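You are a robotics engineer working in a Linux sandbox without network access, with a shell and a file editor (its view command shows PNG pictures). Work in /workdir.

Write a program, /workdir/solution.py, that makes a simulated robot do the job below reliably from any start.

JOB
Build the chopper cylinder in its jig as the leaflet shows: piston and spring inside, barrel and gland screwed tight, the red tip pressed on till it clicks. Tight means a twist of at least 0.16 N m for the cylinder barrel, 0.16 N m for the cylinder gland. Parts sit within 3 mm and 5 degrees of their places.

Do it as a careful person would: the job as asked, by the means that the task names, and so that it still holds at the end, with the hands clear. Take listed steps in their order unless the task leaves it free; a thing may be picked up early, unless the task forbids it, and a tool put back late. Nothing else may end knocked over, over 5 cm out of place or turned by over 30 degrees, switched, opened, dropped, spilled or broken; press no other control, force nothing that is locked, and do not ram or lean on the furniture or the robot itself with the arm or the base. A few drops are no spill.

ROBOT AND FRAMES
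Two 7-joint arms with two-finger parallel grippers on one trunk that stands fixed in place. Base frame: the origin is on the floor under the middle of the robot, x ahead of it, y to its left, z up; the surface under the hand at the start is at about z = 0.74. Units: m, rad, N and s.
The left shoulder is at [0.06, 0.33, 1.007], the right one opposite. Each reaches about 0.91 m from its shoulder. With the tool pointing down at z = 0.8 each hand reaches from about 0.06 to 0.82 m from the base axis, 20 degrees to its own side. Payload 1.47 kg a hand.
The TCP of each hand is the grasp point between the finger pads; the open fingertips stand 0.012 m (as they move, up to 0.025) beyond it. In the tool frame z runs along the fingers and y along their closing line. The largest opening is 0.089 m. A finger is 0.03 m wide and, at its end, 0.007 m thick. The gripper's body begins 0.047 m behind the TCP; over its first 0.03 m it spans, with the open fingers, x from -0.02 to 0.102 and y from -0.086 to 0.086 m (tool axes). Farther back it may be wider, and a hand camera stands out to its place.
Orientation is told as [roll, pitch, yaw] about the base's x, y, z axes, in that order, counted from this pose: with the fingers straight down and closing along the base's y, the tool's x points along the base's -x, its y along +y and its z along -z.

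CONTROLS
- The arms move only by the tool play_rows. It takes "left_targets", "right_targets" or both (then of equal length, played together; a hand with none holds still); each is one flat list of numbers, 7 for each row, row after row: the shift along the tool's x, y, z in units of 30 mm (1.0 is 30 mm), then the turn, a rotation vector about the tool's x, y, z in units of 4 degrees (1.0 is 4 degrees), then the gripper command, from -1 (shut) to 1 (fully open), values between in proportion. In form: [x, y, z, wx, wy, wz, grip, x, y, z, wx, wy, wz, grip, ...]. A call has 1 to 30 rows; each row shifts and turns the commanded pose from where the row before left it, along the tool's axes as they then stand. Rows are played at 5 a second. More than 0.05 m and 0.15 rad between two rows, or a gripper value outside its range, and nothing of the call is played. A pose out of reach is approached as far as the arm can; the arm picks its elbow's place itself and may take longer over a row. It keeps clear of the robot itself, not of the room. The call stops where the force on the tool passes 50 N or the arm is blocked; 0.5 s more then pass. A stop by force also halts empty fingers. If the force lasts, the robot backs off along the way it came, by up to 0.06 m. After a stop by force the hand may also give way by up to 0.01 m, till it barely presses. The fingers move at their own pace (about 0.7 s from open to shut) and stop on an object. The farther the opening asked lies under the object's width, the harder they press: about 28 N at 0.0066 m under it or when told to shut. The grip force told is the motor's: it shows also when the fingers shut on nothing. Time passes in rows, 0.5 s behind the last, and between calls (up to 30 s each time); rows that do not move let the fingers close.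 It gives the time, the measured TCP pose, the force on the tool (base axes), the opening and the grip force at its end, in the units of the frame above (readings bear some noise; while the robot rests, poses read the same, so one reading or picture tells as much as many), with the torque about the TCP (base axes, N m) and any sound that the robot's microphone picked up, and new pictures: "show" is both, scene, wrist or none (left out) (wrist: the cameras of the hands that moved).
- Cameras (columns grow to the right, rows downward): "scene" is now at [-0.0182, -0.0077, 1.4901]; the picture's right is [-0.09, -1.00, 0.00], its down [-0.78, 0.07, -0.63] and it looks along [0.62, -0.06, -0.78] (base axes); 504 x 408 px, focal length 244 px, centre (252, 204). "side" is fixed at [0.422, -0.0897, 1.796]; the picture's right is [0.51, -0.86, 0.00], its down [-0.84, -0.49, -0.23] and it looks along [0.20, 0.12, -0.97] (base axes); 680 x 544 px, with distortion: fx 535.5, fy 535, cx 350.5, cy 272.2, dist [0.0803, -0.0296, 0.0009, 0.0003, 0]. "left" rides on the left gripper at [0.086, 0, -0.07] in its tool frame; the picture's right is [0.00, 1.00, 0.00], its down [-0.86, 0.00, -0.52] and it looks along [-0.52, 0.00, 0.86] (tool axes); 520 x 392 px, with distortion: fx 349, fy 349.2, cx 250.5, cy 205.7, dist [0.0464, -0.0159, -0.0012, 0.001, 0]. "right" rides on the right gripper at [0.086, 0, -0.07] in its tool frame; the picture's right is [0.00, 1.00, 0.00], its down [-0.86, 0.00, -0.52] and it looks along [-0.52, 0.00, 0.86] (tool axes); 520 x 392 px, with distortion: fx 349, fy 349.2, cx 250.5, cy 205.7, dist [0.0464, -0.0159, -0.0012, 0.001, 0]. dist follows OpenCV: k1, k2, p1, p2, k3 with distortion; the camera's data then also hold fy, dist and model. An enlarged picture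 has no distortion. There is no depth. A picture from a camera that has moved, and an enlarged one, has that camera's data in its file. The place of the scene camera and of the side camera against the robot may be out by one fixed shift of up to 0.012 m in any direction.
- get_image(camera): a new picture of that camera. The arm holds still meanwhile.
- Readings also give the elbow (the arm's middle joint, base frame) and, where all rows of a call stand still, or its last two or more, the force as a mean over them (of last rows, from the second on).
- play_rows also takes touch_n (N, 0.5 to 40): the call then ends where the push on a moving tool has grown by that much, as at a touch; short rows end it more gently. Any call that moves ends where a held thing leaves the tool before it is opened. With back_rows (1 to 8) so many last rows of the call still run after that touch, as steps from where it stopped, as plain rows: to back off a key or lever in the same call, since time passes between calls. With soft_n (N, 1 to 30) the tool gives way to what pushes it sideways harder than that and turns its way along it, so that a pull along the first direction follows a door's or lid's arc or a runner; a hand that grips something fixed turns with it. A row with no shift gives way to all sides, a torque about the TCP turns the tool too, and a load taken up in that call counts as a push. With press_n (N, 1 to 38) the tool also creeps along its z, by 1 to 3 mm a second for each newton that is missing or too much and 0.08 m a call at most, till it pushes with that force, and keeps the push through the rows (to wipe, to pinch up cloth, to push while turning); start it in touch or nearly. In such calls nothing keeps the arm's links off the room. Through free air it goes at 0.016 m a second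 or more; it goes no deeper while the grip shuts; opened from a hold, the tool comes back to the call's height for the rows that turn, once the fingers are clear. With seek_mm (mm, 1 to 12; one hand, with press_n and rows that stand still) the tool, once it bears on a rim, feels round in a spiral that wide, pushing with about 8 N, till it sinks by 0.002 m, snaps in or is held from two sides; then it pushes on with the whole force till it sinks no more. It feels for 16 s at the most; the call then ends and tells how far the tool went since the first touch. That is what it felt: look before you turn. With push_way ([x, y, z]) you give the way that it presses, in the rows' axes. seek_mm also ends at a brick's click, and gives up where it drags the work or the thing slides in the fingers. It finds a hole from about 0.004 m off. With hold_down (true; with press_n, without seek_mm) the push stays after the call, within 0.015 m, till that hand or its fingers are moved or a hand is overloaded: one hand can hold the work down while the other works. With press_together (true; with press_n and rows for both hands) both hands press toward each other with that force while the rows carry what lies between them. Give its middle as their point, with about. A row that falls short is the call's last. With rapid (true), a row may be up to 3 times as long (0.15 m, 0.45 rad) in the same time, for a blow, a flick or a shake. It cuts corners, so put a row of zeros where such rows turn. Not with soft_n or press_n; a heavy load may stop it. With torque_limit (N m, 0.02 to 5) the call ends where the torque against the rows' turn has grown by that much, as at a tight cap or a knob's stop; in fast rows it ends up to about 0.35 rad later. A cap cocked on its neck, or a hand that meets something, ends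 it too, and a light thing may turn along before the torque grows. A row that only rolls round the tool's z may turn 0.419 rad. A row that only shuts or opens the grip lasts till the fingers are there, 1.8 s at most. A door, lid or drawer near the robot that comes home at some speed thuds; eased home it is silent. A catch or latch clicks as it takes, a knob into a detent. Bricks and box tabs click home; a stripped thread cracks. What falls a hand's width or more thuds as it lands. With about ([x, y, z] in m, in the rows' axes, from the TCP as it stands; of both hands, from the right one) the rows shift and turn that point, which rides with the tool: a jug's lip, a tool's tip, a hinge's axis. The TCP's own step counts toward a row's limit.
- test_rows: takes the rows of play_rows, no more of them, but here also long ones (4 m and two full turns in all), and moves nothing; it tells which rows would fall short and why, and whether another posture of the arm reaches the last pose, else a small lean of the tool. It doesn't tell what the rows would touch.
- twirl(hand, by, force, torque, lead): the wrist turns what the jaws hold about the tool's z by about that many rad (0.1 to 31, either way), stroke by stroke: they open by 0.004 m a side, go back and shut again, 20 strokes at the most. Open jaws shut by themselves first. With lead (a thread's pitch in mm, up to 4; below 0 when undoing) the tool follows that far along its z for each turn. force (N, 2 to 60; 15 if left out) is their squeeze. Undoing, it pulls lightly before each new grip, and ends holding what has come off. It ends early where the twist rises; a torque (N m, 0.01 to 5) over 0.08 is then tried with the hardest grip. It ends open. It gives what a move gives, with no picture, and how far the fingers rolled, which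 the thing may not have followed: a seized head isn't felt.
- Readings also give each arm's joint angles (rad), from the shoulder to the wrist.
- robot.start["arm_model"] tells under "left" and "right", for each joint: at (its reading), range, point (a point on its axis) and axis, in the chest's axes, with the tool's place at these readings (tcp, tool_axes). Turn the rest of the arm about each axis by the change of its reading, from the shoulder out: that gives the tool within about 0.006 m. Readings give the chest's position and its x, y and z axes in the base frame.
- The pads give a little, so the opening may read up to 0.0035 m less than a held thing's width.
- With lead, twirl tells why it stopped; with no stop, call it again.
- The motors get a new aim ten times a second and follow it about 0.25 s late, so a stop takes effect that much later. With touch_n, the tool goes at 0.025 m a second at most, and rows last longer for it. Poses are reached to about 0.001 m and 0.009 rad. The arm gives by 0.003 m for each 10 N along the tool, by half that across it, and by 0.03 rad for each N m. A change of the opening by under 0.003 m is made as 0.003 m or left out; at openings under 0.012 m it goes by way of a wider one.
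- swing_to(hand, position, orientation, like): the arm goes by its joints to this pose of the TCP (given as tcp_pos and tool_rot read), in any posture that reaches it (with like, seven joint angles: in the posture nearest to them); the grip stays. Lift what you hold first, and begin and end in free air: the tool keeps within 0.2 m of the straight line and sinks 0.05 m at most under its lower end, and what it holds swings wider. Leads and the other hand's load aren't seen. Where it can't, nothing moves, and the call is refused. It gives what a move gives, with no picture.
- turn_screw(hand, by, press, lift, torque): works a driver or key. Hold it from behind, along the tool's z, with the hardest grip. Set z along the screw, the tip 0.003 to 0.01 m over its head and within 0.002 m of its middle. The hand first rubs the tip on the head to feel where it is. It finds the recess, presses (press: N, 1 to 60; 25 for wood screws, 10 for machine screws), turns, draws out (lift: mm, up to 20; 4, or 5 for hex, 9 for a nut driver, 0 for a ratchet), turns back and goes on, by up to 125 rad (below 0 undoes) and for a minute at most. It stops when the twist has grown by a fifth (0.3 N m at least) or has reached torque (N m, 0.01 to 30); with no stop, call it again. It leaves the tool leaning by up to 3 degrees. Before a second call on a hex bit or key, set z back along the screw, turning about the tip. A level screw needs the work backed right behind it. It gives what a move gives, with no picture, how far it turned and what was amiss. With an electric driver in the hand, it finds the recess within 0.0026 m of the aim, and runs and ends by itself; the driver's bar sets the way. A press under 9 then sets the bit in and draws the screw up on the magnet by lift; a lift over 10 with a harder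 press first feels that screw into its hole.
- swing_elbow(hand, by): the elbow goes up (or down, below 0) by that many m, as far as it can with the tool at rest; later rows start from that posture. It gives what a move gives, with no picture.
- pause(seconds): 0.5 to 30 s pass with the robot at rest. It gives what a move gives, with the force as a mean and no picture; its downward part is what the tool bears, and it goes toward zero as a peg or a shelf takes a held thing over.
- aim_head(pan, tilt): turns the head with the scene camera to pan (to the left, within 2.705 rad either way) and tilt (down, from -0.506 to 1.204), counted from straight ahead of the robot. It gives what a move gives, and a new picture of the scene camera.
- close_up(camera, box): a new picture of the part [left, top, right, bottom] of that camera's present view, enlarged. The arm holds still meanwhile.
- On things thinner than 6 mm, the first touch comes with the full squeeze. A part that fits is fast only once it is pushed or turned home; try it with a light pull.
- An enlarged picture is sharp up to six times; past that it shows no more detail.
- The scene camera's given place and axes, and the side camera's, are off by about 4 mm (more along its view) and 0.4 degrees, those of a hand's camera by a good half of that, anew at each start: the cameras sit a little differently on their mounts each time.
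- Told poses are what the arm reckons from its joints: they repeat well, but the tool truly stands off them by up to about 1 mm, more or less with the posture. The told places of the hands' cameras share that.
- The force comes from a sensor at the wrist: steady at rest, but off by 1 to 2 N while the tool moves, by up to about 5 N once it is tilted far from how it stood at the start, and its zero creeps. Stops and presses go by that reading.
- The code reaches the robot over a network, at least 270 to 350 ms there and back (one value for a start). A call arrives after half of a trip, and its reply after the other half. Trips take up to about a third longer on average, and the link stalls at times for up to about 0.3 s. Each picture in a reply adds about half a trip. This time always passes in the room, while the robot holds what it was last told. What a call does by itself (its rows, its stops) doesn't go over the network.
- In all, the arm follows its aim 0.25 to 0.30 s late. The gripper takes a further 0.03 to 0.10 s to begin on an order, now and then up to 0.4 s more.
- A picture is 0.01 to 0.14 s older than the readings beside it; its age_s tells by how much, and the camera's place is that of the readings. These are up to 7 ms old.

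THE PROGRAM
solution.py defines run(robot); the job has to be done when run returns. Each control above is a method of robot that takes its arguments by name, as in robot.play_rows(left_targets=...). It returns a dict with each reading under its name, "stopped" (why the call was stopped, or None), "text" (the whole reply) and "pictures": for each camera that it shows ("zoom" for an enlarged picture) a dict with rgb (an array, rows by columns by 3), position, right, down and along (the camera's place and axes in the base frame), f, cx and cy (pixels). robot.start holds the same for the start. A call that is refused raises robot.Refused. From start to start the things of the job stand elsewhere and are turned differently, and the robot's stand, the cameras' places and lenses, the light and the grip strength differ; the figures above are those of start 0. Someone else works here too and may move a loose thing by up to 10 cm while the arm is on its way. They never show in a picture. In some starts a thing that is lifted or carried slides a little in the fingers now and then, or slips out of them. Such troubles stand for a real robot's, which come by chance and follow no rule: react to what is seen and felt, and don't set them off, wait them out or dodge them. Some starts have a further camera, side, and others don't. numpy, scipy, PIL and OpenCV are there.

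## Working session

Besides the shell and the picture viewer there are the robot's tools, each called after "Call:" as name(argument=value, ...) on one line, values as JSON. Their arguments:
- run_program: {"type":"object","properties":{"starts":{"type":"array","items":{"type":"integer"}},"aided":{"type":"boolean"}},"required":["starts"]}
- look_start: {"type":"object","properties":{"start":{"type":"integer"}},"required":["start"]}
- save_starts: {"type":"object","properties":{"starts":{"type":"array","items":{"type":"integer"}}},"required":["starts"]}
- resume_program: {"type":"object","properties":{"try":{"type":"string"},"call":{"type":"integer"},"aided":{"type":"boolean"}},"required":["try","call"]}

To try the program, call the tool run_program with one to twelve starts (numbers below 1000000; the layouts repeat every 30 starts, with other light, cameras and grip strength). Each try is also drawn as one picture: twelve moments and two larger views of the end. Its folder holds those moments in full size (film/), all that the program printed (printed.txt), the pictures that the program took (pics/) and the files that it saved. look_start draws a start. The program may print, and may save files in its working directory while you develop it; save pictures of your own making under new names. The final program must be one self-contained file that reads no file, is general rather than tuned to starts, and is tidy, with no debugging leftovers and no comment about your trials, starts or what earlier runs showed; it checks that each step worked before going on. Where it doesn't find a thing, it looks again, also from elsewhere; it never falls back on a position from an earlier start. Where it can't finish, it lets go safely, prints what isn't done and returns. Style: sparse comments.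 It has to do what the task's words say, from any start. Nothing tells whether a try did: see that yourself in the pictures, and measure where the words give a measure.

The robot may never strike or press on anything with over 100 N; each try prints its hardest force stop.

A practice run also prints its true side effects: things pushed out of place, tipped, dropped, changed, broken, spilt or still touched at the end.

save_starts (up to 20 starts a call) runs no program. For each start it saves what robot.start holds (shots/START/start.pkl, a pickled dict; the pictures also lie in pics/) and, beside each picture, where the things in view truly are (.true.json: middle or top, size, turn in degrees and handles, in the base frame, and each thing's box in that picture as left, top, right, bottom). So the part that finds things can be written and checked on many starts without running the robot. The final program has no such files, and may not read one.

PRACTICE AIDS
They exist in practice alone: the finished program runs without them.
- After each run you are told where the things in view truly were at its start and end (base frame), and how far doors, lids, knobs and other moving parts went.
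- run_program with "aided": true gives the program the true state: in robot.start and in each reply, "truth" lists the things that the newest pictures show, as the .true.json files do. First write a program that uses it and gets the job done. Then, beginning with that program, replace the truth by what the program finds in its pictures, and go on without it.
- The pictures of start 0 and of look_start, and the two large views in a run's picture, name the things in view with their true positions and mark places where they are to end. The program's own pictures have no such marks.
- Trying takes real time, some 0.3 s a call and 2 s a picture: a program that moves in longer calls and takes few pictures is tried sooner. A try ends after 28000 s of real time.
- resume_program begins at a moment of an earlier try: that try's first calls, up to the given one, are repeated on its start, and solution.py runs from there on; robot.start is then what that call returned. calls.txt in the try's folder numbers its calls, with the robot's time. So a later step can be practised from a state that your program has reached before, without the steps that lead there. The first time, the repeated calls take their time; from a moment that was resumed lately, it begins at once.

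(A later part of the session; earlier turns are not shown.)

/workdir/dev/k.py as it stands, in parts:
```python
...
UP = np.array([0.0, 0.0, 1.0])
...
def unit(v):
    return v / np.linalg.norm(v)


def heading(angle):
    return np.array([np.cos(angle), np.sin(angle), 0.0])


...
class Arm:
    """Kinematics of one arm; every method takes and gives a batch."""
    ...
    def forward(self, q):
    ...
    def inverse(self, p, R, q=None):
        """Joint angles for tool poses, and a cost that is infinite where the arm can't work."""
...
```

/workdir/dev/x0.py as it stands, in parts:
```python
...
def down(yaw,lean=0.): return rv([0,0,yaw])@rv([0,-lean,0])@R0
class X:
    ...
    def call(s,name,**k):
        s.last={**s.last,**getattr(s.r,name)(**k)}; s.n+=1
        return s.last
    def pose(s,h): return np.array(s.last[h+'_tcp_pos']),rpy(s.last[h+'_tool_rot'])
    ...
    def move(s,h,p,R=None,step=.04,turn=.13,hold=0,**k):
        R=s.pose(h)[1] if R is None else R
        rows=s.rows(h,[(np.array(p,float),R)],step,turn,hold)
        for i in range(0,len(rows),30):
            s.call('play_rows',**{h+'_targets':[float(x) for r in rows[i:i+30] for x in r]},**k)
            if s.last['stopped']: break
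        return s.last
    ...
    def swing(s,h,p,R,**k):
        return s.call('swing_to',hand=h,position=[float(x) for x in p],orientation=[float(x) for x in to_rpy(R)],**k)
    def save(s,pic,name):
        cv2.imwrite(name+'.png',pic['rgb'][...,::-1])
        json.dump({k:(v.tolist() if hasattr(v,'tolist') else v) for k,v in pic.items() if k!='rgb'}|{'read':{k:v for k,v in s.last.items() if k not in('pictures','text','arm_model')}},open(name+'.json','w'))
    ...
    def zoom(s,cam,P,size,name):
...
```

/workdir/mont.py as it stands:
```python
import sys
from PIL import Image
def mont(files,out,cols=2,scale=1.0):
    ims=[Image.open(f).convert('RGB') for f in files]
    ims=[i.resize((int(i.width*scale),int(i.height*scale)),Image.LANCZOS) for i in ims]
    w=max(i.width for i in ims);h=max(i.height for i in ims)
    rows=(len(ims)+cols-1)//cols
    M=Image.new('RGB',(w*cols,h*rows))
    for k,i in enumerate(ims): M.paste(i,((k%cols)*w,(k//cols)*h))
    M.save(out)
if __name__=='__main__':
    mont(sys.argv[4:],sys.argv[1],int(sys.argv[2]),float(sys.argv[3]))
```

```bash
cd /workdir/runs; ls -d */ | tail -2; for d in $(ls -d */ | tail -2); do echo $d; cut -c1-260 $d/printed.txt | sed 's/ g=[0-9.]*//; s/stop=None//' | head -75; done
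```

```text
010_start0/
010_start21/
010_start0/
[1] go t=6.2 p=[0.2497, -0.5501, 0.9997] r=[0.002, -0.004, -0.002] F=[0.2, -0.5, 0.0] T=[0.09, 0.04, 0.01] w=0.0888  
     [-0.86 -0.65 -0.    2.52  0.    1.28  2.28] [5.80311202e-11] [-0.845, -0.651, -0.014, 2.517, -0.005, 1.274, 2.29]
[2] go t=9.1 p=[0.2494, 0.5505, 1.0002] r=[-0.002, 0.002, 1.768] F=[-0.1, -0.2, -0.1] T=[0.03, -0.01, 0.0] w=0.0888  
     [-0.86 -0.65 -0.    2.52  0.    1.28 -2.23] [3.15636617e-09] [-0.803, -0.651, -0.049, 2.515, -0.028, 1.278, -2.206]
[4] go t=13.2 p=[0.5728, -0.1183, 0.8507] r=[-0.002, 0.002, 0.3] F=[0.0, -0.1, 0.0] T=[0.01, 0.0, 0.01] w=0.0888  
     [ 0.72  0.88 -0.    1.08 -0.    1.18 -2.12] [1.10723571e-12] [0.71, 0.874, 0.014, 1.082, -0.009, 1.185, -2.119]
[8] tip t=19.8 p=[0.5711, -0.119, 0.7679] r=[0.007, 0.003, 0.3] F=[-0.2, -0.1, -0.1] T=[0.02, -0.01, 0.0] w=0.0196  
[15] touch t=30.7 p=[0.6431, 0.1833, 0.8676] r=[0.004, 0.005, 0.298] F=[0.0, 0.0, -1.7] T=[0.0, 0.0, 0.0] w=0.022 stop=stopped in row 8 (left hand): the force on the tool changed by as much as was asked; the commanded pose now li 
     rod tip [0.644, 0.184, 0.849] 23.0 1 [0.84, 0.858] 
[17] press 6 t=33.2 p=[0.6451, 0.1829, 0.8675] r=[-0.002, -0.002, 0.298] F=[-1.2, 0.7, 6.4] T=[-0.02, 0.01, 0.0] w=0.022  
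     rod tip [0.646, 0.183, 0.849] 23.0 1 [0.84, 0.858] 
[19] press 10 t=35.8 p=[0.6452, 0.1824, 0.8668] r=[-0.004, -0.005, 0.299] F=[-1.6, 0.8, 9.9] T=[0.0, 0.01, 0.0] w=0.022  
     rod tip [0.646, 0.183, 0.848] 23.0 1 [0.839, 0.857] 
[21] press 14 t=38.3 p=[0.6462, 0.1823, 0.8658] r=[-0.004, -0.009, 0.3] F=[-2.2, 1.0, 13.7] T=[0.02, -0.02, 0.01] w=0.022  
     rod tip [0.647, 0.183, 0.847] 23.0 1 [0.838, 0.856] 
[23] press 18 t=40.9 p=[0.6469, 0.1823, 0.8619] r=[-0.005, -0.011, 0.299] F=[-2.8, 1.4, 17.5] T=[0.04, 0.08, 0.0] w=0.022  heard: snap
     rod tip [0.648, 0.183, 0.843] 23.0 1 [0.834, 0.852] 
[25] press 24 t=43.4 p=[0.6496, 0.1817, 0.8616] r=[-0.01, -0.019, 0.298] F=[-2.7, 1.0, 24.3] T=[0.03, 0.04, -0.02] w=0.022  
     rod tip [0.651, 0.182, 0.843] 24.0 2 [0.834, 0.853] 
[27] press 30 t=45.9 p=[0.649, 0.182, 0.8532] r=[-0.009, -0.019, 0.297] F=[-2.9, 1.1, 24.2] T=[0.08, 0.03, -0.06] w=0.0216  
     rod tip [0.649, 0.182, 0.843] 26.0 2 [0.834, 0.853] 
[29] press 36 t=48.5 p=[0.6503, 0.1815, 0.8398] r=[-0.01, -0.021, 0.299] F=[-3.4, 1.0, 27.4] T=[0.11, 0.07, -0.01] w=0.0209  
     rod tip [0.649, 0.181, 0.843] 32.0 2 [0.834, 0.853] 
     rod tip [0.647, 0.181, 0.843] 32.0 1 [0.834, 0.852] 
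[35] top t=55.7 p=[0.644, 0.1822, 0.8567] r=[0.0, 0.003, 0.298] F=[0.2, -0.3, -0.1] T=[-0.03, -0.07, -0.01] w=0.0216 stop=stopped in row 3 (left hand): the force on the tool changed by as much as was asked; the commanded pose now li 
[36] press t=57.8 p=[0.652, 0.1803, 0.8562] r=[-0.016, -0.026, 0.3] F=[-3.5, 0.1, 33.9] T=[0.09, 0.01, 0.02] w=0.0211  
     rod tip [0.655, 0.181, 0.844] 32.0 2 [0.834, 0.853] 
[41] boss t=65.1 p=[0.6359, 0.0466, 0.8485] r=[-0.01, -0.012, 0.3] F=[0.0, 0.1, 0.1] T=[0.01, -0.05, 0.0] w=0.0116 stop=stopped in row 3 (left hand): the force on the tool changed by as much as was asked; the commanded pose now li stops so far: 1, the h
[42] boss t=66.5 p=[0.6359, 0.0466, 0.8485] r=[-0.008, -0.012, 0.3] F=[-0.1, 0.2, 0.0] T=[0.02, -0.04, 0.0] w=0.0116  stops so far: 1, the hardest at 72 N
010_start21/
[1] go t=6.2 p=[0.2498, -0.5502, 0.9999] r=[0.002, -0.002, 0.0] F=[0.0, 0.0, 0.1] T=[-0.01, 0.01, -0.01] w=0.0889  
     [-0.86 -0.65  0.    2.52 -0.    1.28  2.28] [5.09965027e-09] [-0.859, -0.649, -0.002, 2.515, 0.002, 1.276, 2.279]
[2] go t=8.9 p=[0.2493, 0.55, 0.9997] r=[-0.002, -0.002, 1.775] F=[0.2, 0.3, -0.3] T=[-0.05, 0.02, 0.0] w=0.0889  
     [-0.86 -0.65  0.    2.52 -0.    1.28 -2.23] [4.29436529e-10] [-0.805, -0.653, -0.045, 2.519, -0.028, 1.274, -2.197]
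[5] go t=13.3 p=[0.5361, 0.162, 0.8292] r=[0.0, -0.522, 0.07] F=[0.0, 0.7, 0.1] T=[-0.11, 0.0, -0.06] w=0.0659  
     [ 0.52  0.19 -0.23  2.4  -1.06  0.16 -1.75] [0.36102779] [0.494, 0.187, -0.208, 2.393, -1.098, 0.161, -1.714]
[7] shut t=18.6 p=[0.5714, 0.1654, 0.7688] r=[0.0, -0.52, 0.07] F=[-0.1, -0.2, 2.7] T=[0.01, -0.06, -0.01] w=0.04  
Traceback (most recent call last):
  File "solution.py", line 219, in run
    go(h,S+[0,0,.12]-R2@off,R2); x.move(h,S+[0,0,.01]-R2@off,R2); x.look('scene','a1')
    ~~^^^^^^^^^^^^^^^^^^^^^^^^^
  File "solution.py", line 195, in go
    x.swing(h,p,R,like=[float(v) for v in q[0]]); x.rep(h,'go'); print('    ',q[0].round(2),c,x.last[h+'_joint angles'])
    ~~~~~~~^^^^^^^^^^^^^^^^^^^^^^^^^^^^^^^^^^^^^
  File "solution.py", line 160, in swing
    return s.call('swing_to',hand=h,position=[float(x) for x in p],orientation=[float(x) for x in to_rpy(R)],**k)
           ~~~~~~^^^^^^^^^^^^^^^^^^^^^^^^^^^^^^^^^^^^^^^^^^^^^^^^^^^^^^^^^^^^^^^^^^^^^^^^^^^^^^^^^^^^^^^^^^^^^^^^
  File "solution.py", line 130, in call
    s.last={**s.last,**getattr(s.r,name)(**k)}; s.n+=1
                       ~~~~~~~~~~~~~~~~~^^^^^
Refused: it found no way there; nothing moved
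```

```bash
cd /workdir/dev; cat > t2.py <<'E'
import json,glob,pickle,numpy as np,cv2
np.set_printoptions(precision=2,suppress=True,linewidth=200)
tiles=[]
for cam in ('left','right','scene'):
  st=[]
  for s in range(30):
    d=pickle.load(open(f'../shots/{s}/start.pkl','rb'));im=d['pictures'][cam]['rgb']
    r=im[20:200,100:420] if cam!='scene' else im[215:260,190:310]
    m=np.median(r.reshape(-1,3),0)
    n=(r.astype(float)-cv2.GaussianBlur(r.astype(float),(0,0),2)); 
    st.append([*m,np.log(m[1]/m[0]),np.log(m[1]/m[2]),1.48*np.median(np.abs(n)),d['pictures'][cam]['f']])
    if cam!='scene':
      p=d['pictures'][cam]
      from scipy.spatial.transform import Rotation as Ro
      R=Ro.from_euler('xyz',d[cam+'_tool_rot']).as_matrix()@np.diag([-1,1,-1])
      st[-1]+= list(1000*R.T@(p['position']-d[cam+'_tcp_pos']))+[np.degrees(np.arcsin(-(R.T@p['along'])[0]))]
      for t in json.load(open(f'../shots/{s}/pics/000_{cam}.true.json'))['things']:
        b=t['box']
        if 'gland' in t['name'] or 'foot' in t['name'] or 'piston' in t['name'] or 'spring' in t['name']:
            cx,cy=(b[0]+b[2])//2,(b[1]+b[3])//2
            if 45<cx<475 and 45<cy<345: tiles.append((t['name'],im[cy-45:cy+45,cx-45:cx+45]))
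  st=np.array(st);print(cam);print(st.min(0));print(np.median(st,0));print(st.max(0))
tiles.sort(key=lambda t:t[0]);T=[t[1] for t in tiles]
while len(T)%16:T.append(T[0]*0)
M=np.vstack([np.hstack(T[i:i+16]) for i in range(0,len(T),16)])
cv2.imwrite('../m.png',cv2.resize(M,None,fx=1.25,fy=1.25,interpolation=cv2.INTER_CUBIC)[...,::-1])
E
python3 t2.py
```

```text
Traceback (most recent call last):
  File "/workdir/dev/t2.py", line 18, in <module>
    b=t['box']
      ~^^^^^^^
KeyError: 'box'
```

View /workdir/m.png

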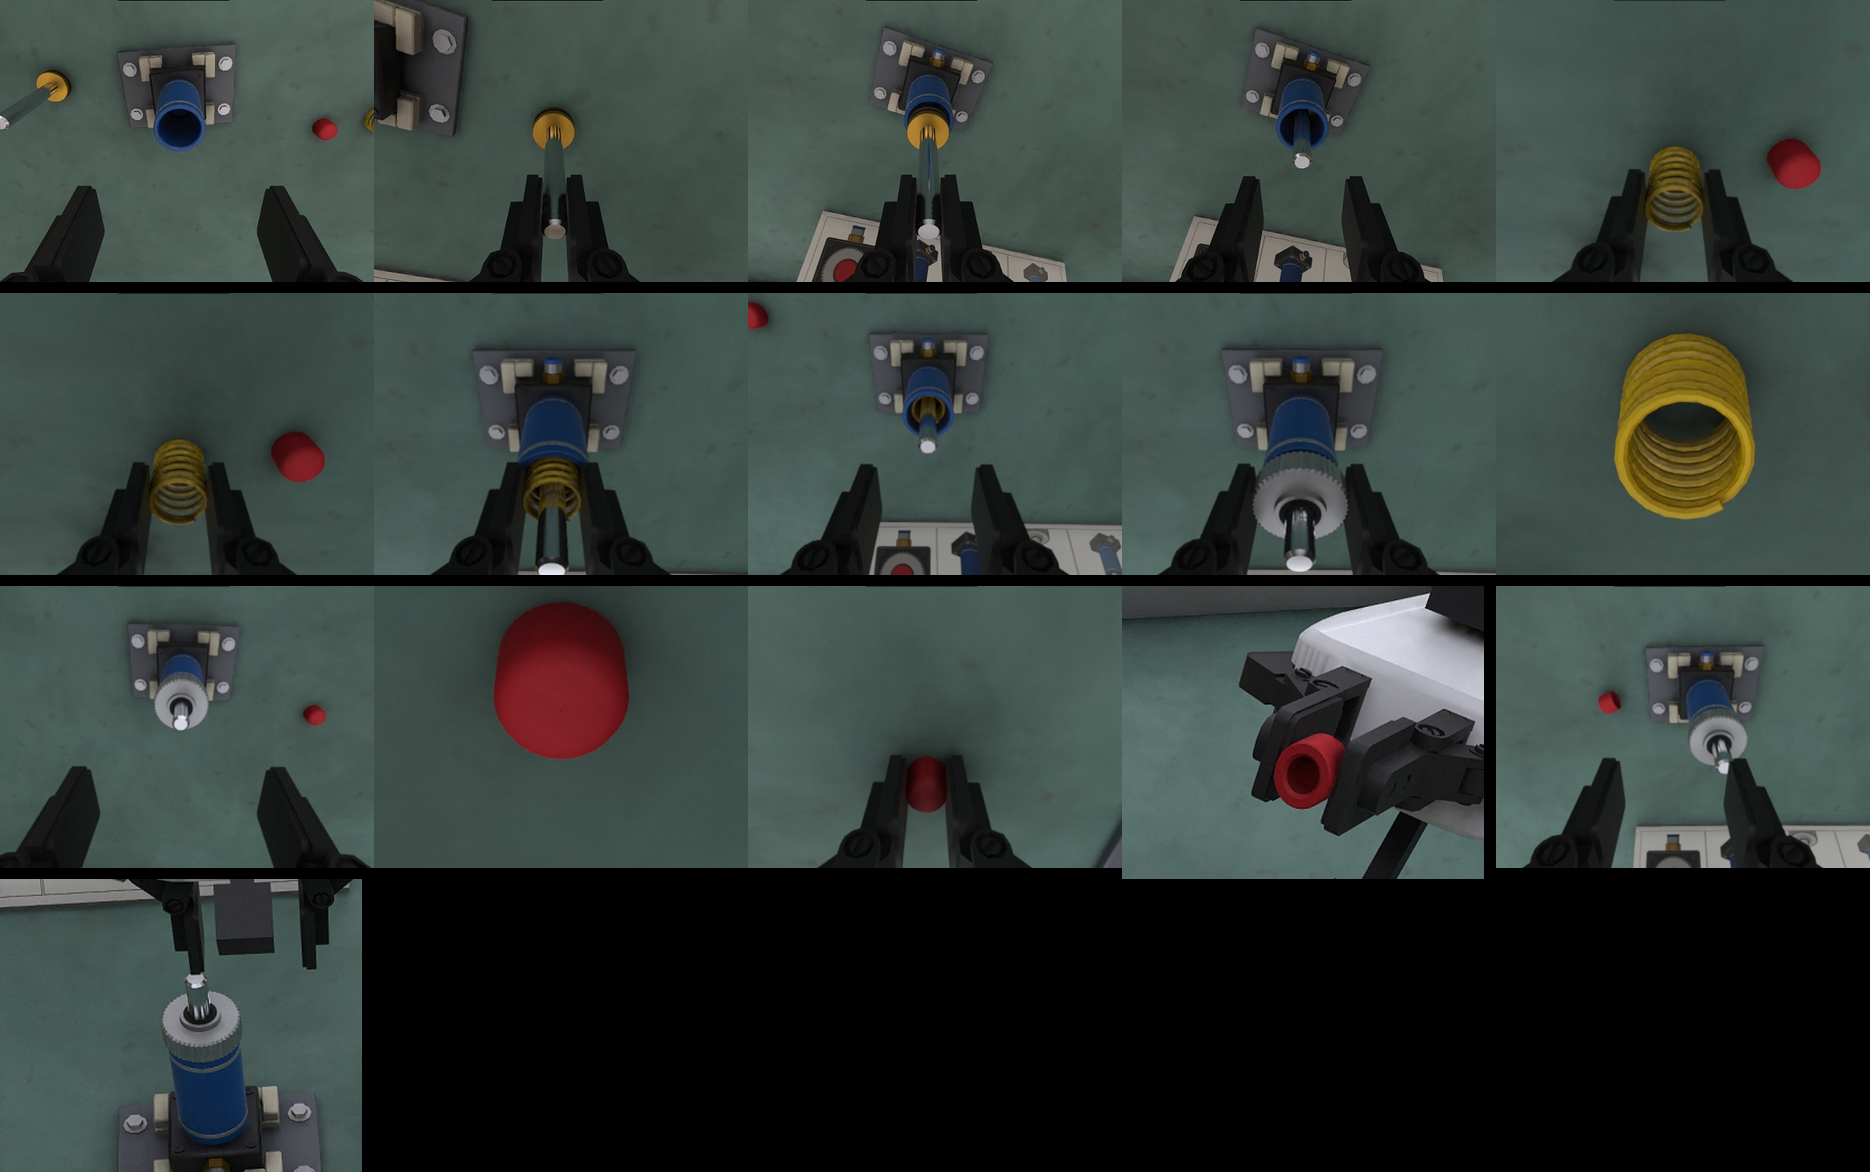

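```bash
cd /workdir/dev; sed -i "s/b=t\['box'\]/b=t.get('box',[0,0,0,0])/" t2.py; python3 t2.py; cat > e6.py <<'E'
def run(robot):
    x=X(robot)
    A={h:Arm(robot.start['arm_model'][h],np.array([0,0,1.007])) for h in('left','right')}
    def go(h,p,R,q=None):
        if q is None: q=A[h].inverse(np.array([p],float),np.array([R]))[0][0]
        try: x.swing(h,p,R,like=[float(v) for v in q]); return True
        except robot.Refused as e: print('refused',p); return False
    def park(h):
        q=np.array(x.last[h+'_joint angles']); g=np.array([-.86,-.65,0,2.52,0,1.28,q[6]])
        p,R,_,_=A[h].forward(g[None]); go(h,p[0],R[0],g)
    park('left'); park('right')
    r=x.call('aim_head',pan=0.,tilt=.85); x.save(r['pictures']['scene'],'scene')
    T={t['name']:t for t in r['truth']}
    for i,(u,v) in enumerate([(115,110),(232,110)]):
        x.save(x.call('close_up',camera='scene',box=[u,v,u+157,v+127])['pictures']['zoom'],f'tile{i}')
    json.dump(T,open('T.json','w'))
    for h in('left','right'):
        for n,t in T.items():
            if n=='leaflet': continue
            c=np.array(t['centre']); 
            if 'foot' in n: c=c+[.0067,0,.016]
            if 'piston' in n: c[2]=.83
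            if min(A,key=lambda k:np.linalg.norm(A[k].shoulder[:2]-c[:2]))!=h: continue
            if c[0]>.74: continue
            az=np.arctan2(*(c-A[h].shoulder)[1::-1])
            for lean,dy in((0,np.random.uniform(1.6,4.6)),(-.2,3.14),(-.4,3.14)):
                R=down(az+dy,lean); p=c-(.08 if 'piston' in n else .11)*R[:,2]
                q,cost=A[h].inverse(p[None],R[None])
                if np.isfinite(cost[0]): break
            else: continue
            p0=x.pose(h)[0]
            if p0[2]<.93: x.move(h,p0+[0,0,.95-p0[2]]+.25*(A[h].shoulder-p0)*[1,1,0]*.3)
            p1=p+[0,0,max(0,.95-p[2])]+.075*(A[h].shoulder-p)*[1,1,0]
            if not go(h,p1,R): continue
            x.move(h,p,R,touch_n=8) if False else x.move(h,p,R)
            if 'piston' in n: c[2]=.78
            x.zoom(h,c,.07 if 'foot' in n else .13,n.split()[-1] if 'piston' not in n else 'piston')
        p0=x.pose(h)[0]
        if p0[2]<.93: x.move(h,p0+[0,0,.95-p0[2]]+.075*(A[h].shoulder-p0)*[1,1,0])
        park(h)
E
cat k.py x0.py e6.py > ../solution.py
```

```text
left
[ 62.    82.    70.     0.11   0.05   0.75 349.    85.3   -0.5  -71.    31.04]
[ 81.    98.5   86.     0.22   0.12   1.38 349.    85.7   -0.01 -70.6   31.14]
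[101.   124.   110.     0.35   0.18   2.2  349.    86.     0.3  -70.11  31.25]
right
[ 63.    78.    67.     0.14   0.04   0.68 349.    84.3   -0.77 -70.2   31.  ]
[ 78.    98.    84.     0.2    0.12   1.08 349.    85.95  -0.37 -69.7   31.13]
[ 96.   120.   108.     0.29   0.16   2.55 349.    86.7    1.2  -69.2   31.22]
scene
[ 47.    61.    55.     0.13   0.04   1.26 188.9 ]
[ 80.    98.5   89.     0.21   0.13   1.75 211.55]
[ 94.   117.   107.     0.33   0.17  10.18 254.5 ]
```

Call:
run_program(starts=[1,3,6,9,11,14,21,28], aided=true)

```text
start 1: the program ran to its end; ended at 50 s after 32 calls; force stops 0; side effects: none; picture: runs/011_start1/film.png
truly, at the start (base frame, m): piston with rod middle [0.54, 0.318, 0.792], turned -147.0 degrees; return spring middle [0.522, 0.096, 0.758], turned -89.0 degrees; cylinder barrel middle [0.721, 0.212, 0.76], turned -52.0 degrees; cylinder gland middle [0.724, -0.06, 0.753], turned 8.0 degrees; rod tip middle [0.613, -0.089, 0.749], turned -11.0 degrees; cylinder foot middle [0.623, 0.1, 0.768], turned -90.0 degrees
truly, at the end (base frame, m): piston with rod middle [0.54, 0.318, 0.792], turned -147.0 degrees; return spring middle [0.522, 0.096, 0.758], turned -89.0 degrees; cylinder barrel middle [0.721, 0.212, 0.76], turned -52.0 degrees; cylinder gland middle [0.724, -0.06, 0.753], turned 8.0 degrees; rod tip middle [0.613, -0.089, 0.749], turned -11.0 degrees

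start 3: the program ran to its end; ended at 43 s after 27 calls; force stops 0; side effects: none; picture: runs/011_start3/film.png
truly, at the start (base frame, m): piston with rod middle [0.622, 0.267, 0.792], turned -60.0 degrees; return spring middle [0.72, 0.325, 0.758], turned -44.0 degrees; cylinder barrel middle [0.76, 0.175, 0.76], turned -171.0 degrees; cylinder gland middle [0.635, -0.031, 0.753], turned 127.0 degrees; rod tip middle [0.657, -0.145, 0.749], turned 28.0 degrees
truly, at the end (base frame, m): piston with rod middle [0.622, 0.267, 0.792], turned -60.0 degrees; return spring middle [0.72, 0.325, 0.758], turned -44.0 degrees; cylinder barrel middle [0.76, 0.175, 0.76], turned -171.0 degrees; cylinder gland middle [0.635, -0.031, 0.753], turned 127.0 degrees; rod tip middle [0.657, -0.145, 0.749], turned 28.0 degrees

start 6: the program ran to its end; ended at 55 s after 32 calls; force stops 0; side effects: none; picture: runs/011_start6/film.png
truly, at the start (base frame, m): piston with rod middle [0.505, 0.075, 0.792], turned 47.0 degrees; return spring middle [0.596, 0.229, 0.758], turned -76.0 degrees; cylinder barrel middle [0.519, 0.01, 0.76], turned 8.0 degrees; cylinder gland middle [0.611, 0.157, 0.753], turned 173.0 degrees; rod tip middle [0.652, -0.049, 0.749], turned 133.0 degrees; cylinder foot middle [0.624, 0.05, 0.768], turned -90.0 degrees; leaflet middle [0.834, -0.029, 0.873], turned -82.0 degrees
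truly, at the end (base frame, m): piston with rod middle [0.505, 0.075, 0.792], turned 47.0 degrees; return spring middle [0.596, 0.229, 0.758], turned -76.0 degrees; cylinder barrel middle [0.519, 0.01, 0.76], turned 8.0 degrees; cylinder gland middle [0.611, 0.157, 0.753], turned 173.0 degrees; rod tip middle [0.652, -0.049, 0.749], turned 133.0 degrees

start 9: the program ran to its end; ended at 52 s after 32 calls; force stops 0; side effects: none; picture: runs/011_start9/film.png
truly, at the start (base frame, m): piston with rod middle [0.5, 0.047, 0.792], turned 127.0 degrees; return spring middle [0.722, -0.003, 0.758], turned -125.0 degrees; cylinder barrel middle [0.688, 0.19, 0.76], turned -114.0 degrees; cylinder gland middle [0.712, -0.121, 0.753], turned 44.0 degrees; rod tip middle [0.736, 0.1, 0.749], turned -124.0 degrees; cylinder foot middle [0.623, 0.05, 0.768], turned -90.0 degrees
truly, at the end (base frame, m): piston with rod middle [0.5, 0.047, 0.792], turned 127.0 degrees; return spring middle [0.722, -0.003, 0.758], turned -125.0 degrees; cylinder barrel middle [0.688, 0.19, 0.76], turned -114.0 degrees; cylinder gland middle [0.712, -0.121, 0.753], turned 44.0 degrees; rod tip middle [0.736, 0.1, 0.749], turned -124.0 degrees

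start 11: the program ran to its end; ended at 46 s after 27 calls; force stops 0; side effects: none; picture: runs/011_start11/film.png
truly, at the start (base frame, m): piston with rod middle [0.772, 0.14, 0.792], turned 135.0 degrees; return spring middle [0.64, -0.295, 0.758], turned -98.0 degrees; cylinder barrel middle [0.669, -0.162, 0.76], turned 117.0 degrees; cylinder gland middle [0.501, -0.212, 0.753], turned -18.0 degrees; rod tip middle [0.581, -0.153, 0.749], turned 81.0 degrees; cylinder foot middle [0.623, -0.05, 0.768], turned -90.0 degrees
truly, at the end (base frame, m): piston with rod middle [0.772, 0.14, 0.792], turned 135.0 degrees; return spring middle [0.64, -0.295, 0.758], turned -98.0 degrees; cylinder barrel middle [0.669, -0.162, 0.76], turned 117.0 degrees; cylinder gland middle [0.501, -0.212, 0.753], turned -18.0 degrees; rod tip middle [0.581, -0.153, 0.749], turned 81.0 degrees

start 14: the program ran to its end; ended at 43 s after 27 calls; force stops 0; side effects: none; picture: runs/011_start14/film.png
truly, at the start (base frame, m): piston with rod middle [0.67, -0.126, 0.792], turned 53.0 degrees; return spring middle [0.466, 0.058, 0.758], turned -77.0 degrees; cylinder barrel middle [0.712, 0.133, 0.76], turned 149.0 degrees; cylinder gland middle [0.513, -0.143, 0.753], turned 18.0 degrees; rod tip middle [0.767, -0.217, 0.749], turned -135.0 degrees; cylinder foot middle [0.623, 0.0, 0.768], turned -90.0 degrees
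truly, at the end (base frame, m): piston with rod middle [0.67, -0.126, 0.792], turned 53.0 degrees; return spring middle [0.466, 0.058, 0.758], turned -77.0 degrees; cylinder barrel middle [0.712, 0.133, 0.76], turned 149.0 degrees; cylinder gland middle [0.513, -0.143, 0.753], turned 18.0 degrees; rod tip middle [0.767, -0.217, 0.749], turned -135.0 degrees

start 21: the program ran to its end; ended at 47 s after 27 calls; force stops 0; side effects: none; picture: runs/011_start21/film.png
truly, at the start (base frame, m): piston with rod middle [0.635, 0.271, 0.792], turned -57.0 degrees; return spring middle [0.747, -0.16, 0.758], turned 133.0 degrees; cylinder barrel middle [0.576, 0.165, 0.76], turned -176.0 degrees; cylinder gland middle [0.63, -0.039, 0.753], turned 136.0 degrees; rod tip middle [0.522, -0.24, 0.749], turned -150.0 degrees; cylinder foot middle [0.723, -0.05, 0.768], turned -90.0 degrees
truly, at the end (base frame, m): piston with rod middle [0.635, 0.271, 0.792], turned -57.0 degrees; return spring middle [0.747, -0.16, 0.758], turned 133.0 degrees; cylinder barrel middle [0.576, 0.165, 0.76], turned -176.0 degrees; cylinder gland middle [0.63, -0.039, 0.753], turned 136.0 degrees; rod tip middle [0.522, -0.24, 0.749], turned -150.0 degrees

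start 28: the program ran to its end; ended at 44 s after 27 calls; force stops 0; side effects: none; picture: runs/011_start28/film.png
truly, at the start (base frame, m): piston with rod middle [0.581, -0.1, 0.792], turned 146.0 degrees; return spring middle [0.592, -0.22, 0.758], turned 169.0 degrees; cylinder barrel middle [0.8, -0.078, 0.76], turned 152.0 degrees; cylinder gland middle [0.697, -0.335, 0.753], turned 62.0 degrees; rod tip middle [0.562, 0.018, 0.749], turned -68.0 degrees; cylinder foot middle [0.673, -0.05, 0.768], turned -90.0 degrees
truly, at the end (base frame, m): piston with rod middle [0.581, -0.1, 0.792], turned 146.0 degrees; return spring middle [0.592, -0.22, 0.758], turned 169.0 degrees; cylinder barrel middle [0.8, -0.078, 0.76], turned 152.0 degrees; cylinder gland middle [0.697, -0.335, 0.753], turned 62.0 degrees; rod tip middle [0.562, 0.018, 0.749], turned -68.0 degrees
```

```bash
cd /workdir/runs; grep -l refused 011*/printed.txt; python3 ../mont.py ../m.png 8 0.45 $(for n in foot piston spring gland tip; do for s in 1 3 6 9 11 14 21 28; do f=011_start$s/$n.png; [ -f $f ] && echo $f || echo 011_start$s/barrel.png; done; done | while read f; do [ -f $f ] && echo $f || echo 011_start1/barrel.png; done); python3 ../mont.py ../m2.png 3 0.9 011_start6/{scene,tile0,tile1}.png 011_start28/{scene,tile0,tile1}.png
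```

```text
(no output)
```

View /workdir/m.png

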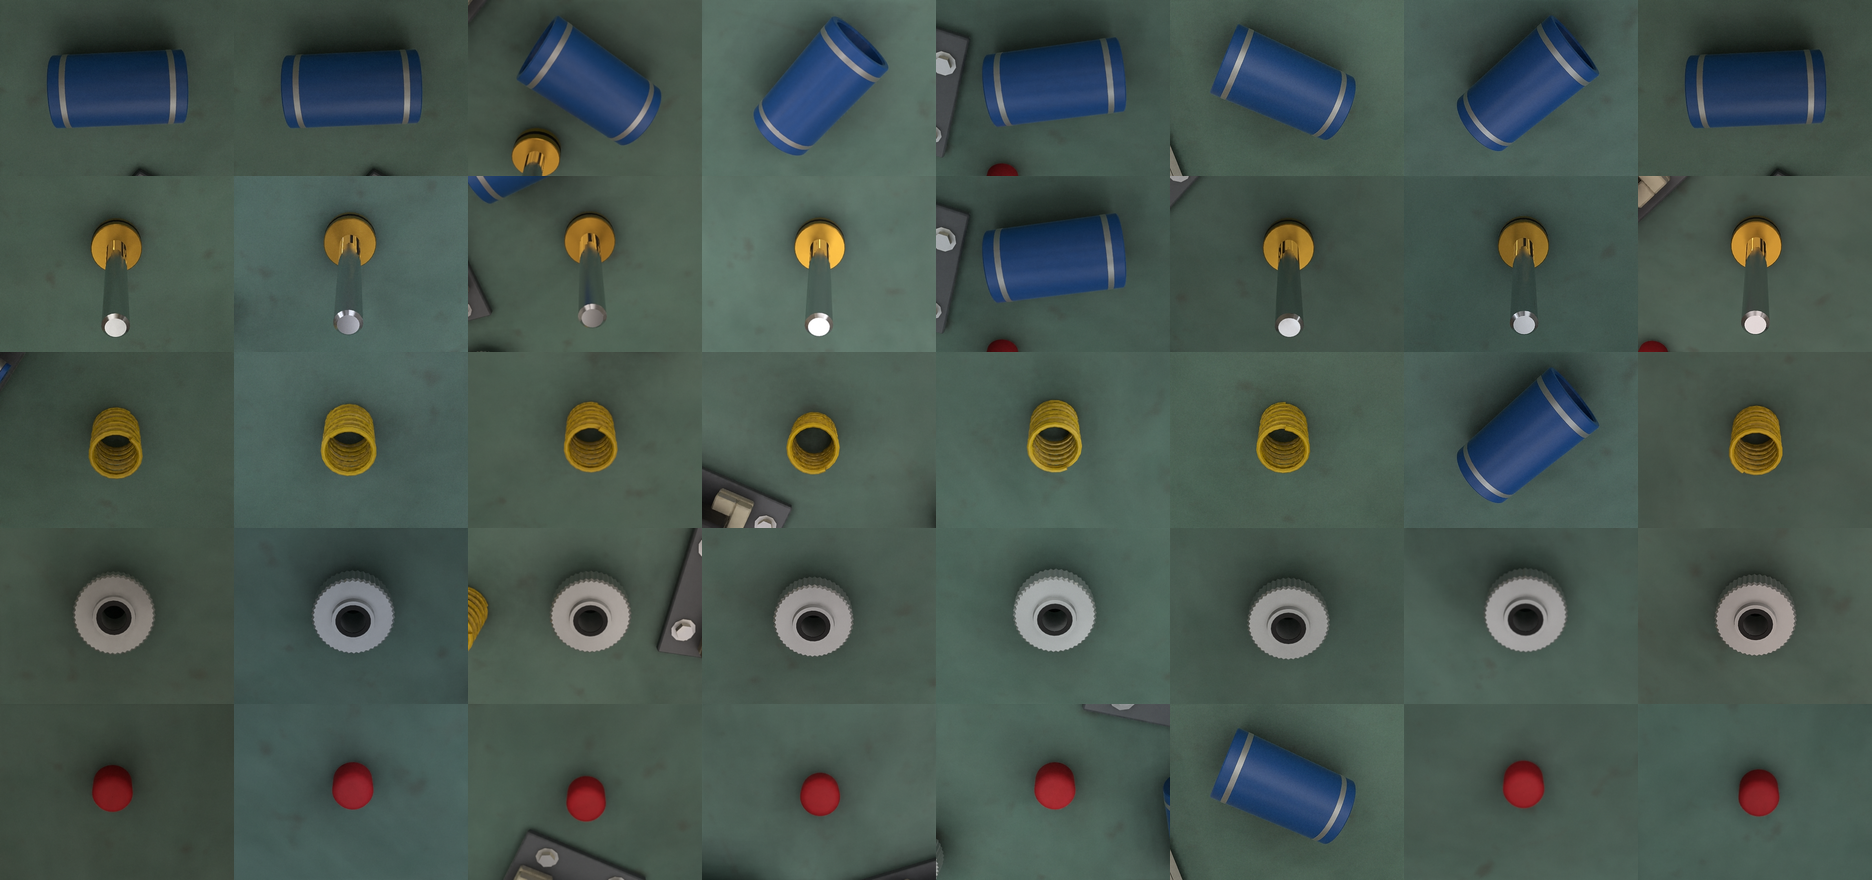

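View /workdir/m2.png

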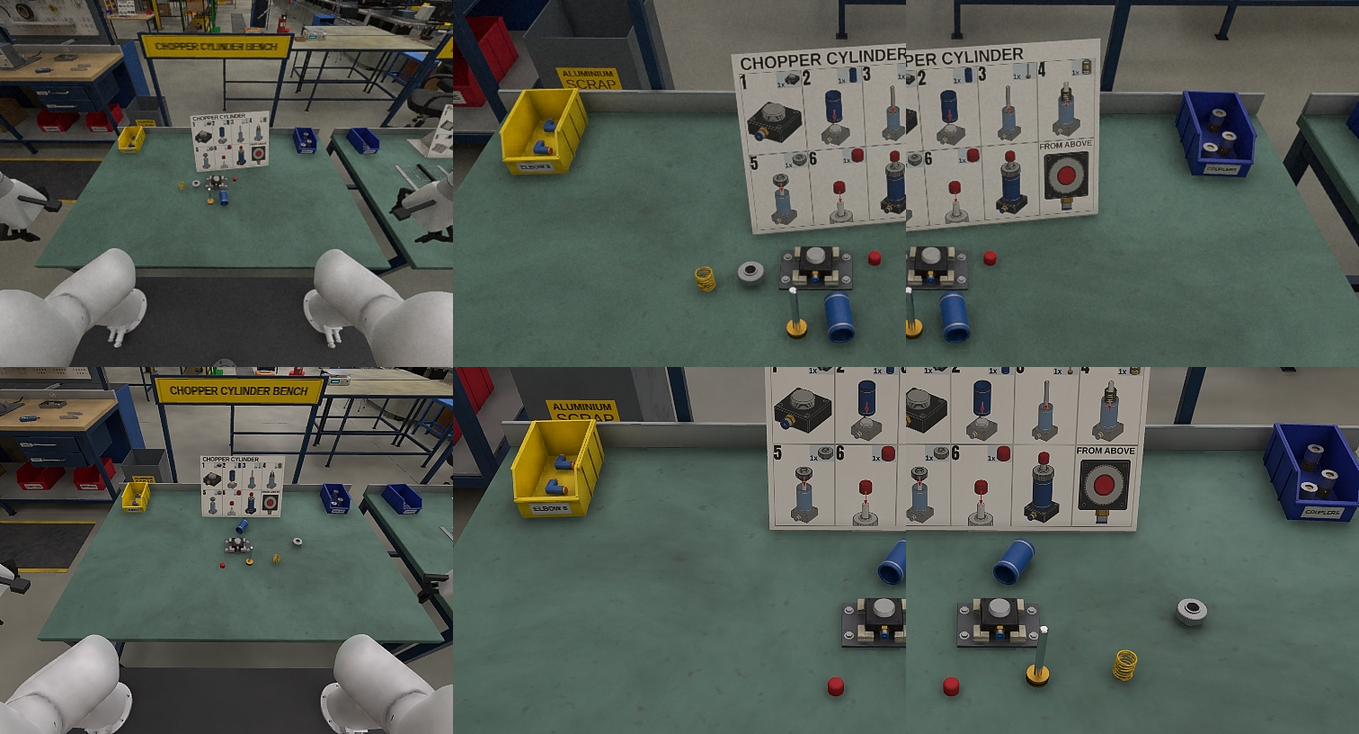

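```bash
cd /workdir/dev; cat > v.py <<'E'


Pose = namedtuple("Pose", "base axis")
Shape = namedtuple("Shape", "height width solid outline colour")

# solid: (radius, from, to) cylinders along the axis; outline: (radius, height) rings that bound the colour.
SHAPES = {
    "barrel": Shape(0.070, 0.040, [(0.020, 0, 0.070)], [(0.020, 0.0003), (0.020, 0.0697)], "blue"),
    "piston": Shape(0.104, 0.012, [(0.0155, 0, 0.014), (0.006, 0.014, 0.104)],
                    [(0.0155, 0.001), (0.0155, 0.0135)], "yellow"),
    "spring": Shape(0.036, 0.028, [(0.014, 0, 0.036)], [(0.014, 0.0015), (0.014, 0.0345)], "yellow"),
    "gland": Shape(0.0255, 0.044, [(0.0155, 0, 0.008), (0.022, 0.008, 0.022), (0.012, 0.022, 0.0255)],
                   [(0.0145, 0), (0.022, 0.008), (0.022, 0.022), (0.012, 0.0255)], "grey"),
    "tip": Shape(0.018, 0.022, [(0.011, 0, 0.018)],
                 [(0.011, 0.0005), (0.011, 0.014), (0.0098, 0.0168), (0.007, 0.018)], "red"),
}
SEAL = [(0.0093, 0.0255)]
BOSS = [(0.0155, -0.010), (0.0155, -0.0015), (0.0140, 0.0)]
COMPASS = np.array([heading(a)[:2] for a in np.linspace(0, 2 * np.pi, 48, endpoint=False)])


def ring_points(rings, pose):
    a = unit(np.cross(pose.axis, [0.31, 0.57, 0.76]))
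    circle = COMPASS @ np.array([a, np.cross(pose.axis, a)])
    return np.vstack([pose.base + z * pose.axis + r * circle for r, z in rings])


def solid_rings(name):
    return [(r, z) for r, low, high in SHAPES[name].solid for z in (low, high)]


def middle(name, pose):
    return pose.base + pose.axis * SHAPES[name].height / 2


def stance(pose):
    return "upright" if pose.axis[2] > 0.7 else "inverted" if pose.axis[2] < -0.7 else "lying"


def disc(radius):
    size = 2 * max(1, int(round(radius))) + 1
    return cv2.getStructuringElement(cv2.MORPH_ELLIPSE, (size, size))


def blobs(mask, smallest, bridge=0.0):
    """Pixel lists of the patches in a mask, largest first; gaps up to twice bridge are spanned."""
    mask = mask.astype(np.uint8)
    count, labels = cv2.connectedComponents(cv2.dilate(mask, disc(bridge)) if bridge else mask)
    sizes = np.bincount(labels[mask > 0], minlength=count)
    return [np.argwhere((labels == i) & (mask > 0))[:, ::-1] for i in np.argsort(-sizes)[:24] if sizes[i] >= smallest]


def white_balance(rgb):
    """Channel gains that bring the green bench top to a standard colour."""
    pixels = cv2.blur(rgb, (5, 5))[::4, ::4].reshape(-1, 3).astype(float)
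    r, g, b = pixels.T
    green = (g > 1.07 * r) & (g > b) & (g > 35)
    return np.array([80.0, 100.0, 88.5]) / np.median(pixels[green] if green.sum() > 200 else pixels, 0)


class View:
    """An undistorted picture with its camera's place."""

    def __init__(self, rgb, position, axes, f, centre, gains):
        self.position, self.axes, self.f, self.centre = position, axes, f, np.array(centre)
        self.rgb = cv2.GaussianBlur(rgb.astype(np.float32), (0, 0), 0.9) * gains.astype(np.float32)
        self.light = self.rgb.mean(2)

    def project(self, points):
        local = (points - self.position) @ self.axes
        return self.centre + self.f * local[..., :2] / np.maximum(local[..., 2:], 1e-3)

    def on_plane(self, pixel, z):
        ray = self.axes @ np.r_[(pixel - self.centre) / self.f, 1.0]
        return self.position + ray * (z - self.position[2]) / ray[2]

    def scale(self, point):
        """Pixels per metre at a point."""
        return self.f / ((point - self.position) @ self.axes[:, 2])

    def mask(self, colour):
        r, g, b = np.moveaxis(np.log(self.rgb + 6), 2, 0)
        if colour == "blue":
            return (b - g > 0.20) & (b - r > 0.45)
        if colour == "red":
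            return (r - g > 0.45) & (r - b > 0.45) & (g - b < 0.35)
        if colour == "yellow":
            return (g - b > 0.50) & (r - g > -0.08)
        green = (g - (r + b) / 2 > 0.085) & (g - r > 0.07) & (b - g < 0.1)
        if colour == "green":
            return green
        return ~green & (np.abs(r - g) < 0.2) & (np.abs(b - g) < 0.2)

    def cover(self, rings, pose, margin=0.0):
        """The pixels that a body of rings hides, with a margin in metres."""
        hull = cv2.convexHull(np.clip(self.project(ring_points(rings, pose)), -5000, 5000).astype(np.int32))
        mask = cv2.fillConvexPoly(np.zeros(self.light.shape, np.uint8), hull, 1)
        if margin > 0:
            cv2.polylines(mask, [hull], True, 1, max(1, int(2 * margin * self.scale(pose.base))))
        return mask > 0

    def sample(self, image, points):
        return cv2.remap(image.astype(np.float32), self.project(points).astype(np.float32), None, cv2.INTER_LINEAR)

    def misfit(self, pixels, rings, pose):
        """How far a patch's outline lies outside a body's, in millimetres, in each direction of the picture."""
        model = self.project(ring_points(rings, pose))
        gap = (pixels @ COMPASS.T).max(0) + 0.3 - (model @ COMPASS.T).max(0)
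        return 1000 * gap / self.scale(pose.base)

    def fit(self, pixels, rings, pose_of, guess, stiffness=0.0):
        """The pose_of(parameters) whose outline matches a patch best, and the mean misfit."""
        hull = cv2.convexHull(pixels.astype(np.int32))[:, 0].astype(float)
        guess = np.array(guess, float)
        grain = max(0.3, 700 / self.scale(pose_of(guess).base))

        def residual(x):
            return np.r_[self.misfit(hull, rings, pose_of(x)), stiffness * (x - guess)]

        x = least_squares(residual, guess, loss="soft_l1", f_scale=grain, diff_step=None, max_nfev=25).x
        return pose_of(x), np.abs(self.misfit(hull, rings, pose_of(x))).mean()
E
cat > t3.py <<'E'
exec(open('k.py').read()+open('v.py').read())
import json,glob,pickle,time
np.set_printoptions(precision=2,suppress=True,linewidth=200)
def load(f,gains=None):
    d=json.load(open(f[:-4]+'.json'));rgb=cv2.imread(f)[...,::-1]
    return View(rgb,np.array(d['position']),np.array([d['right'],d['down'],d['along']]).T,d['f'],(d['cx'],d['cy']),white_balance(rgb) if gains is None else gains),d
if __name__=='__main__':
  def joint(name,getpx,rings_of,r0,lying=False):
    D=[]
    for f in sorted(glob.glob(f'../runs/011*/{name}.png')):
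        v,d=load(f);px=getpx(v);hull=cv2.convexHull(px.astype(np.int32))[:,0].astype(float)
        T=json.load(open(f.rsplit('/',1)[0]+'/T.json')); t=[t for n,t in T.items() if (name in n and not(name=='tip' and 'piston' in n))][0]
        D.append((v,hull,t))
    def pose(x,t):
        if lying: a=heading(x[2]); return Pose(np.r_[np.array(t['centre'][:2])+x[:2]/1000,.76]-a*.035,a)
        return Pose(np.r_[np.array(t['centre'][:2])+x[:2]/1000,.74],UP)
    def res(x):
        rings=rings_of(x[:len(r0)]/1000)
        return np.concatenate([v.misfit(h,rings,pose(x[len(r0)+3*i:][:3],t)) for i,(v,h,t) in enumerate(D)]+[.02*(x[:len(r0)]-r0)])
    x=least_squares(res,np.r_[r0,np.concatenate([[0,0,np.radians(t['yaw'])] for _,_,t in D])],loss='soft_l1',f_scale=.3).x
    print(name,x[:len(r0)],'rms',np.abs(res(x)).mean()); print(x[len(r0):].reshape(-1,3).T[:2])
    if lying: print(np.degrees(x[len(r0)+2::3]),[t['yaw'] for _,_,t in D])
  def big(c,br=6):
    def f(v):
        B=blobs(v.mask(c),300,br); return min(B,key=lambda b:np.linalg.norm(b.mean(0)-[260,170]))
    return f
  joint('barrel',big('blue'),lambda r:[(r[0],r[1]),(r[0],.07-r[1])],[20,.3],True)
  joint('spring',big('yellow'),lambda r:[(r[0],.018-r[1]),(r[0],.018+r[1])],[14,16.5])
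  joint('piston',big('yellow'),lambda r:[(r[0],r[1]),(r[0],.0135)],[15.5,1])
  joint('tip',big('red'),lambda r:[(r[0],r[1]),(r[0],.018-r[2]),(r[0]-.134*r[2],.018-.5*r[2]),(r[0]-.5*r[2],.018-.134*r[2]),(r[0]-r[2],.018)],[11,.5,4])
  def seal(v):
    return min(blobs(v.light<.5*np.percentile(v.light[150:250,200:320],80),1500),key=lambda b:np.linalg.norm(b.mean(0)-[260,200]) if len(b)<12000 else 1e9)
  joint('gland',seal,lambda r:[(r[0],.0255)],[9.3])
  joint('gland',big('grey',0),lambda r:[(r[0],r[1]),(r[0],.022)],[22,8])
  T=[]
  for n,c in(('piston','yellow'),('gland','grey'),('spring','yellow')):
    row=[]
    for f in sorted(glob.glob(f'../runs/011*/{n}.png'))[:7]:
        v,d=load(f);im=v.rgb.clip(0,255).astype(np.uint8).copy();m=v.mask(c).astype(np.uint8)
        im[cv2.morphologyEx(m,cv2.MORPH_GRADIENT,np.ones((2,2)))>0]=(255,0,255); row.append(im[70:300,150:380])
    T.append(np.hstack(row))
  cv2.imwrite('../m.png',np.vstack(T)[...,::-1])
E
python3 t3.py
```

```text
barrel [19.44  0.57] rms 0.5230006352335135
[[-0.89 -0.11  2.24  1.95  0.13  1.08]
 [ 0.07  4.56 -2.17 -1.11 -3.2   1.3 ]]
[ -52.79  117.72  148.74 -175.78    7.98 -114.23] [-52.0, 117.0, 149.0, -176.0, 8.0, -114.0]
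spring [13.89 16.78] rms 0.23700151224254562
[[-0.44  2.03  2.77 -0.19  1.64 -0.32 -1.34]
 [ 2.11  1.74 -0.64 -0.23 -0.86 -3.4   2.14]]
piston [15.61  5.3 ] rms 0.4453617187714827
[[-0.76 -1.37 -1.81 -0.61  1.49 -2.97 -1.1 ]
 [ 1.61 -0.04 -0.21 -1.11 -1.18 -0.79  0.59]]
tip [10.92  1.71  2.66] rms 0.1142075937821265
[[-1.52 -0.61  1.32 -0.2   2.87 -1.68 -0.93]
 [ 2.47  2.7  -5.72 -1.29  1.55  4.67  0.48]]
gland [9.09] rms 0.09236514577656248
[[ 1.69  2.45 -1.75  3.27 -0.05  1.97  3.11  1.42]
 [ 2.62 -3.95  0.07 -3.57  0.58  1.3  -1.78  2.82]]
gland [21.73 18.55] rms 0.39100431179986034
[[ 1.77  4.01 -1.46  3.42  0.45  2.05  2.81  2.25]
 [ 2.63 -5.45  0.05 -3.72  0.73  1.22 -2.    2.54]]
```

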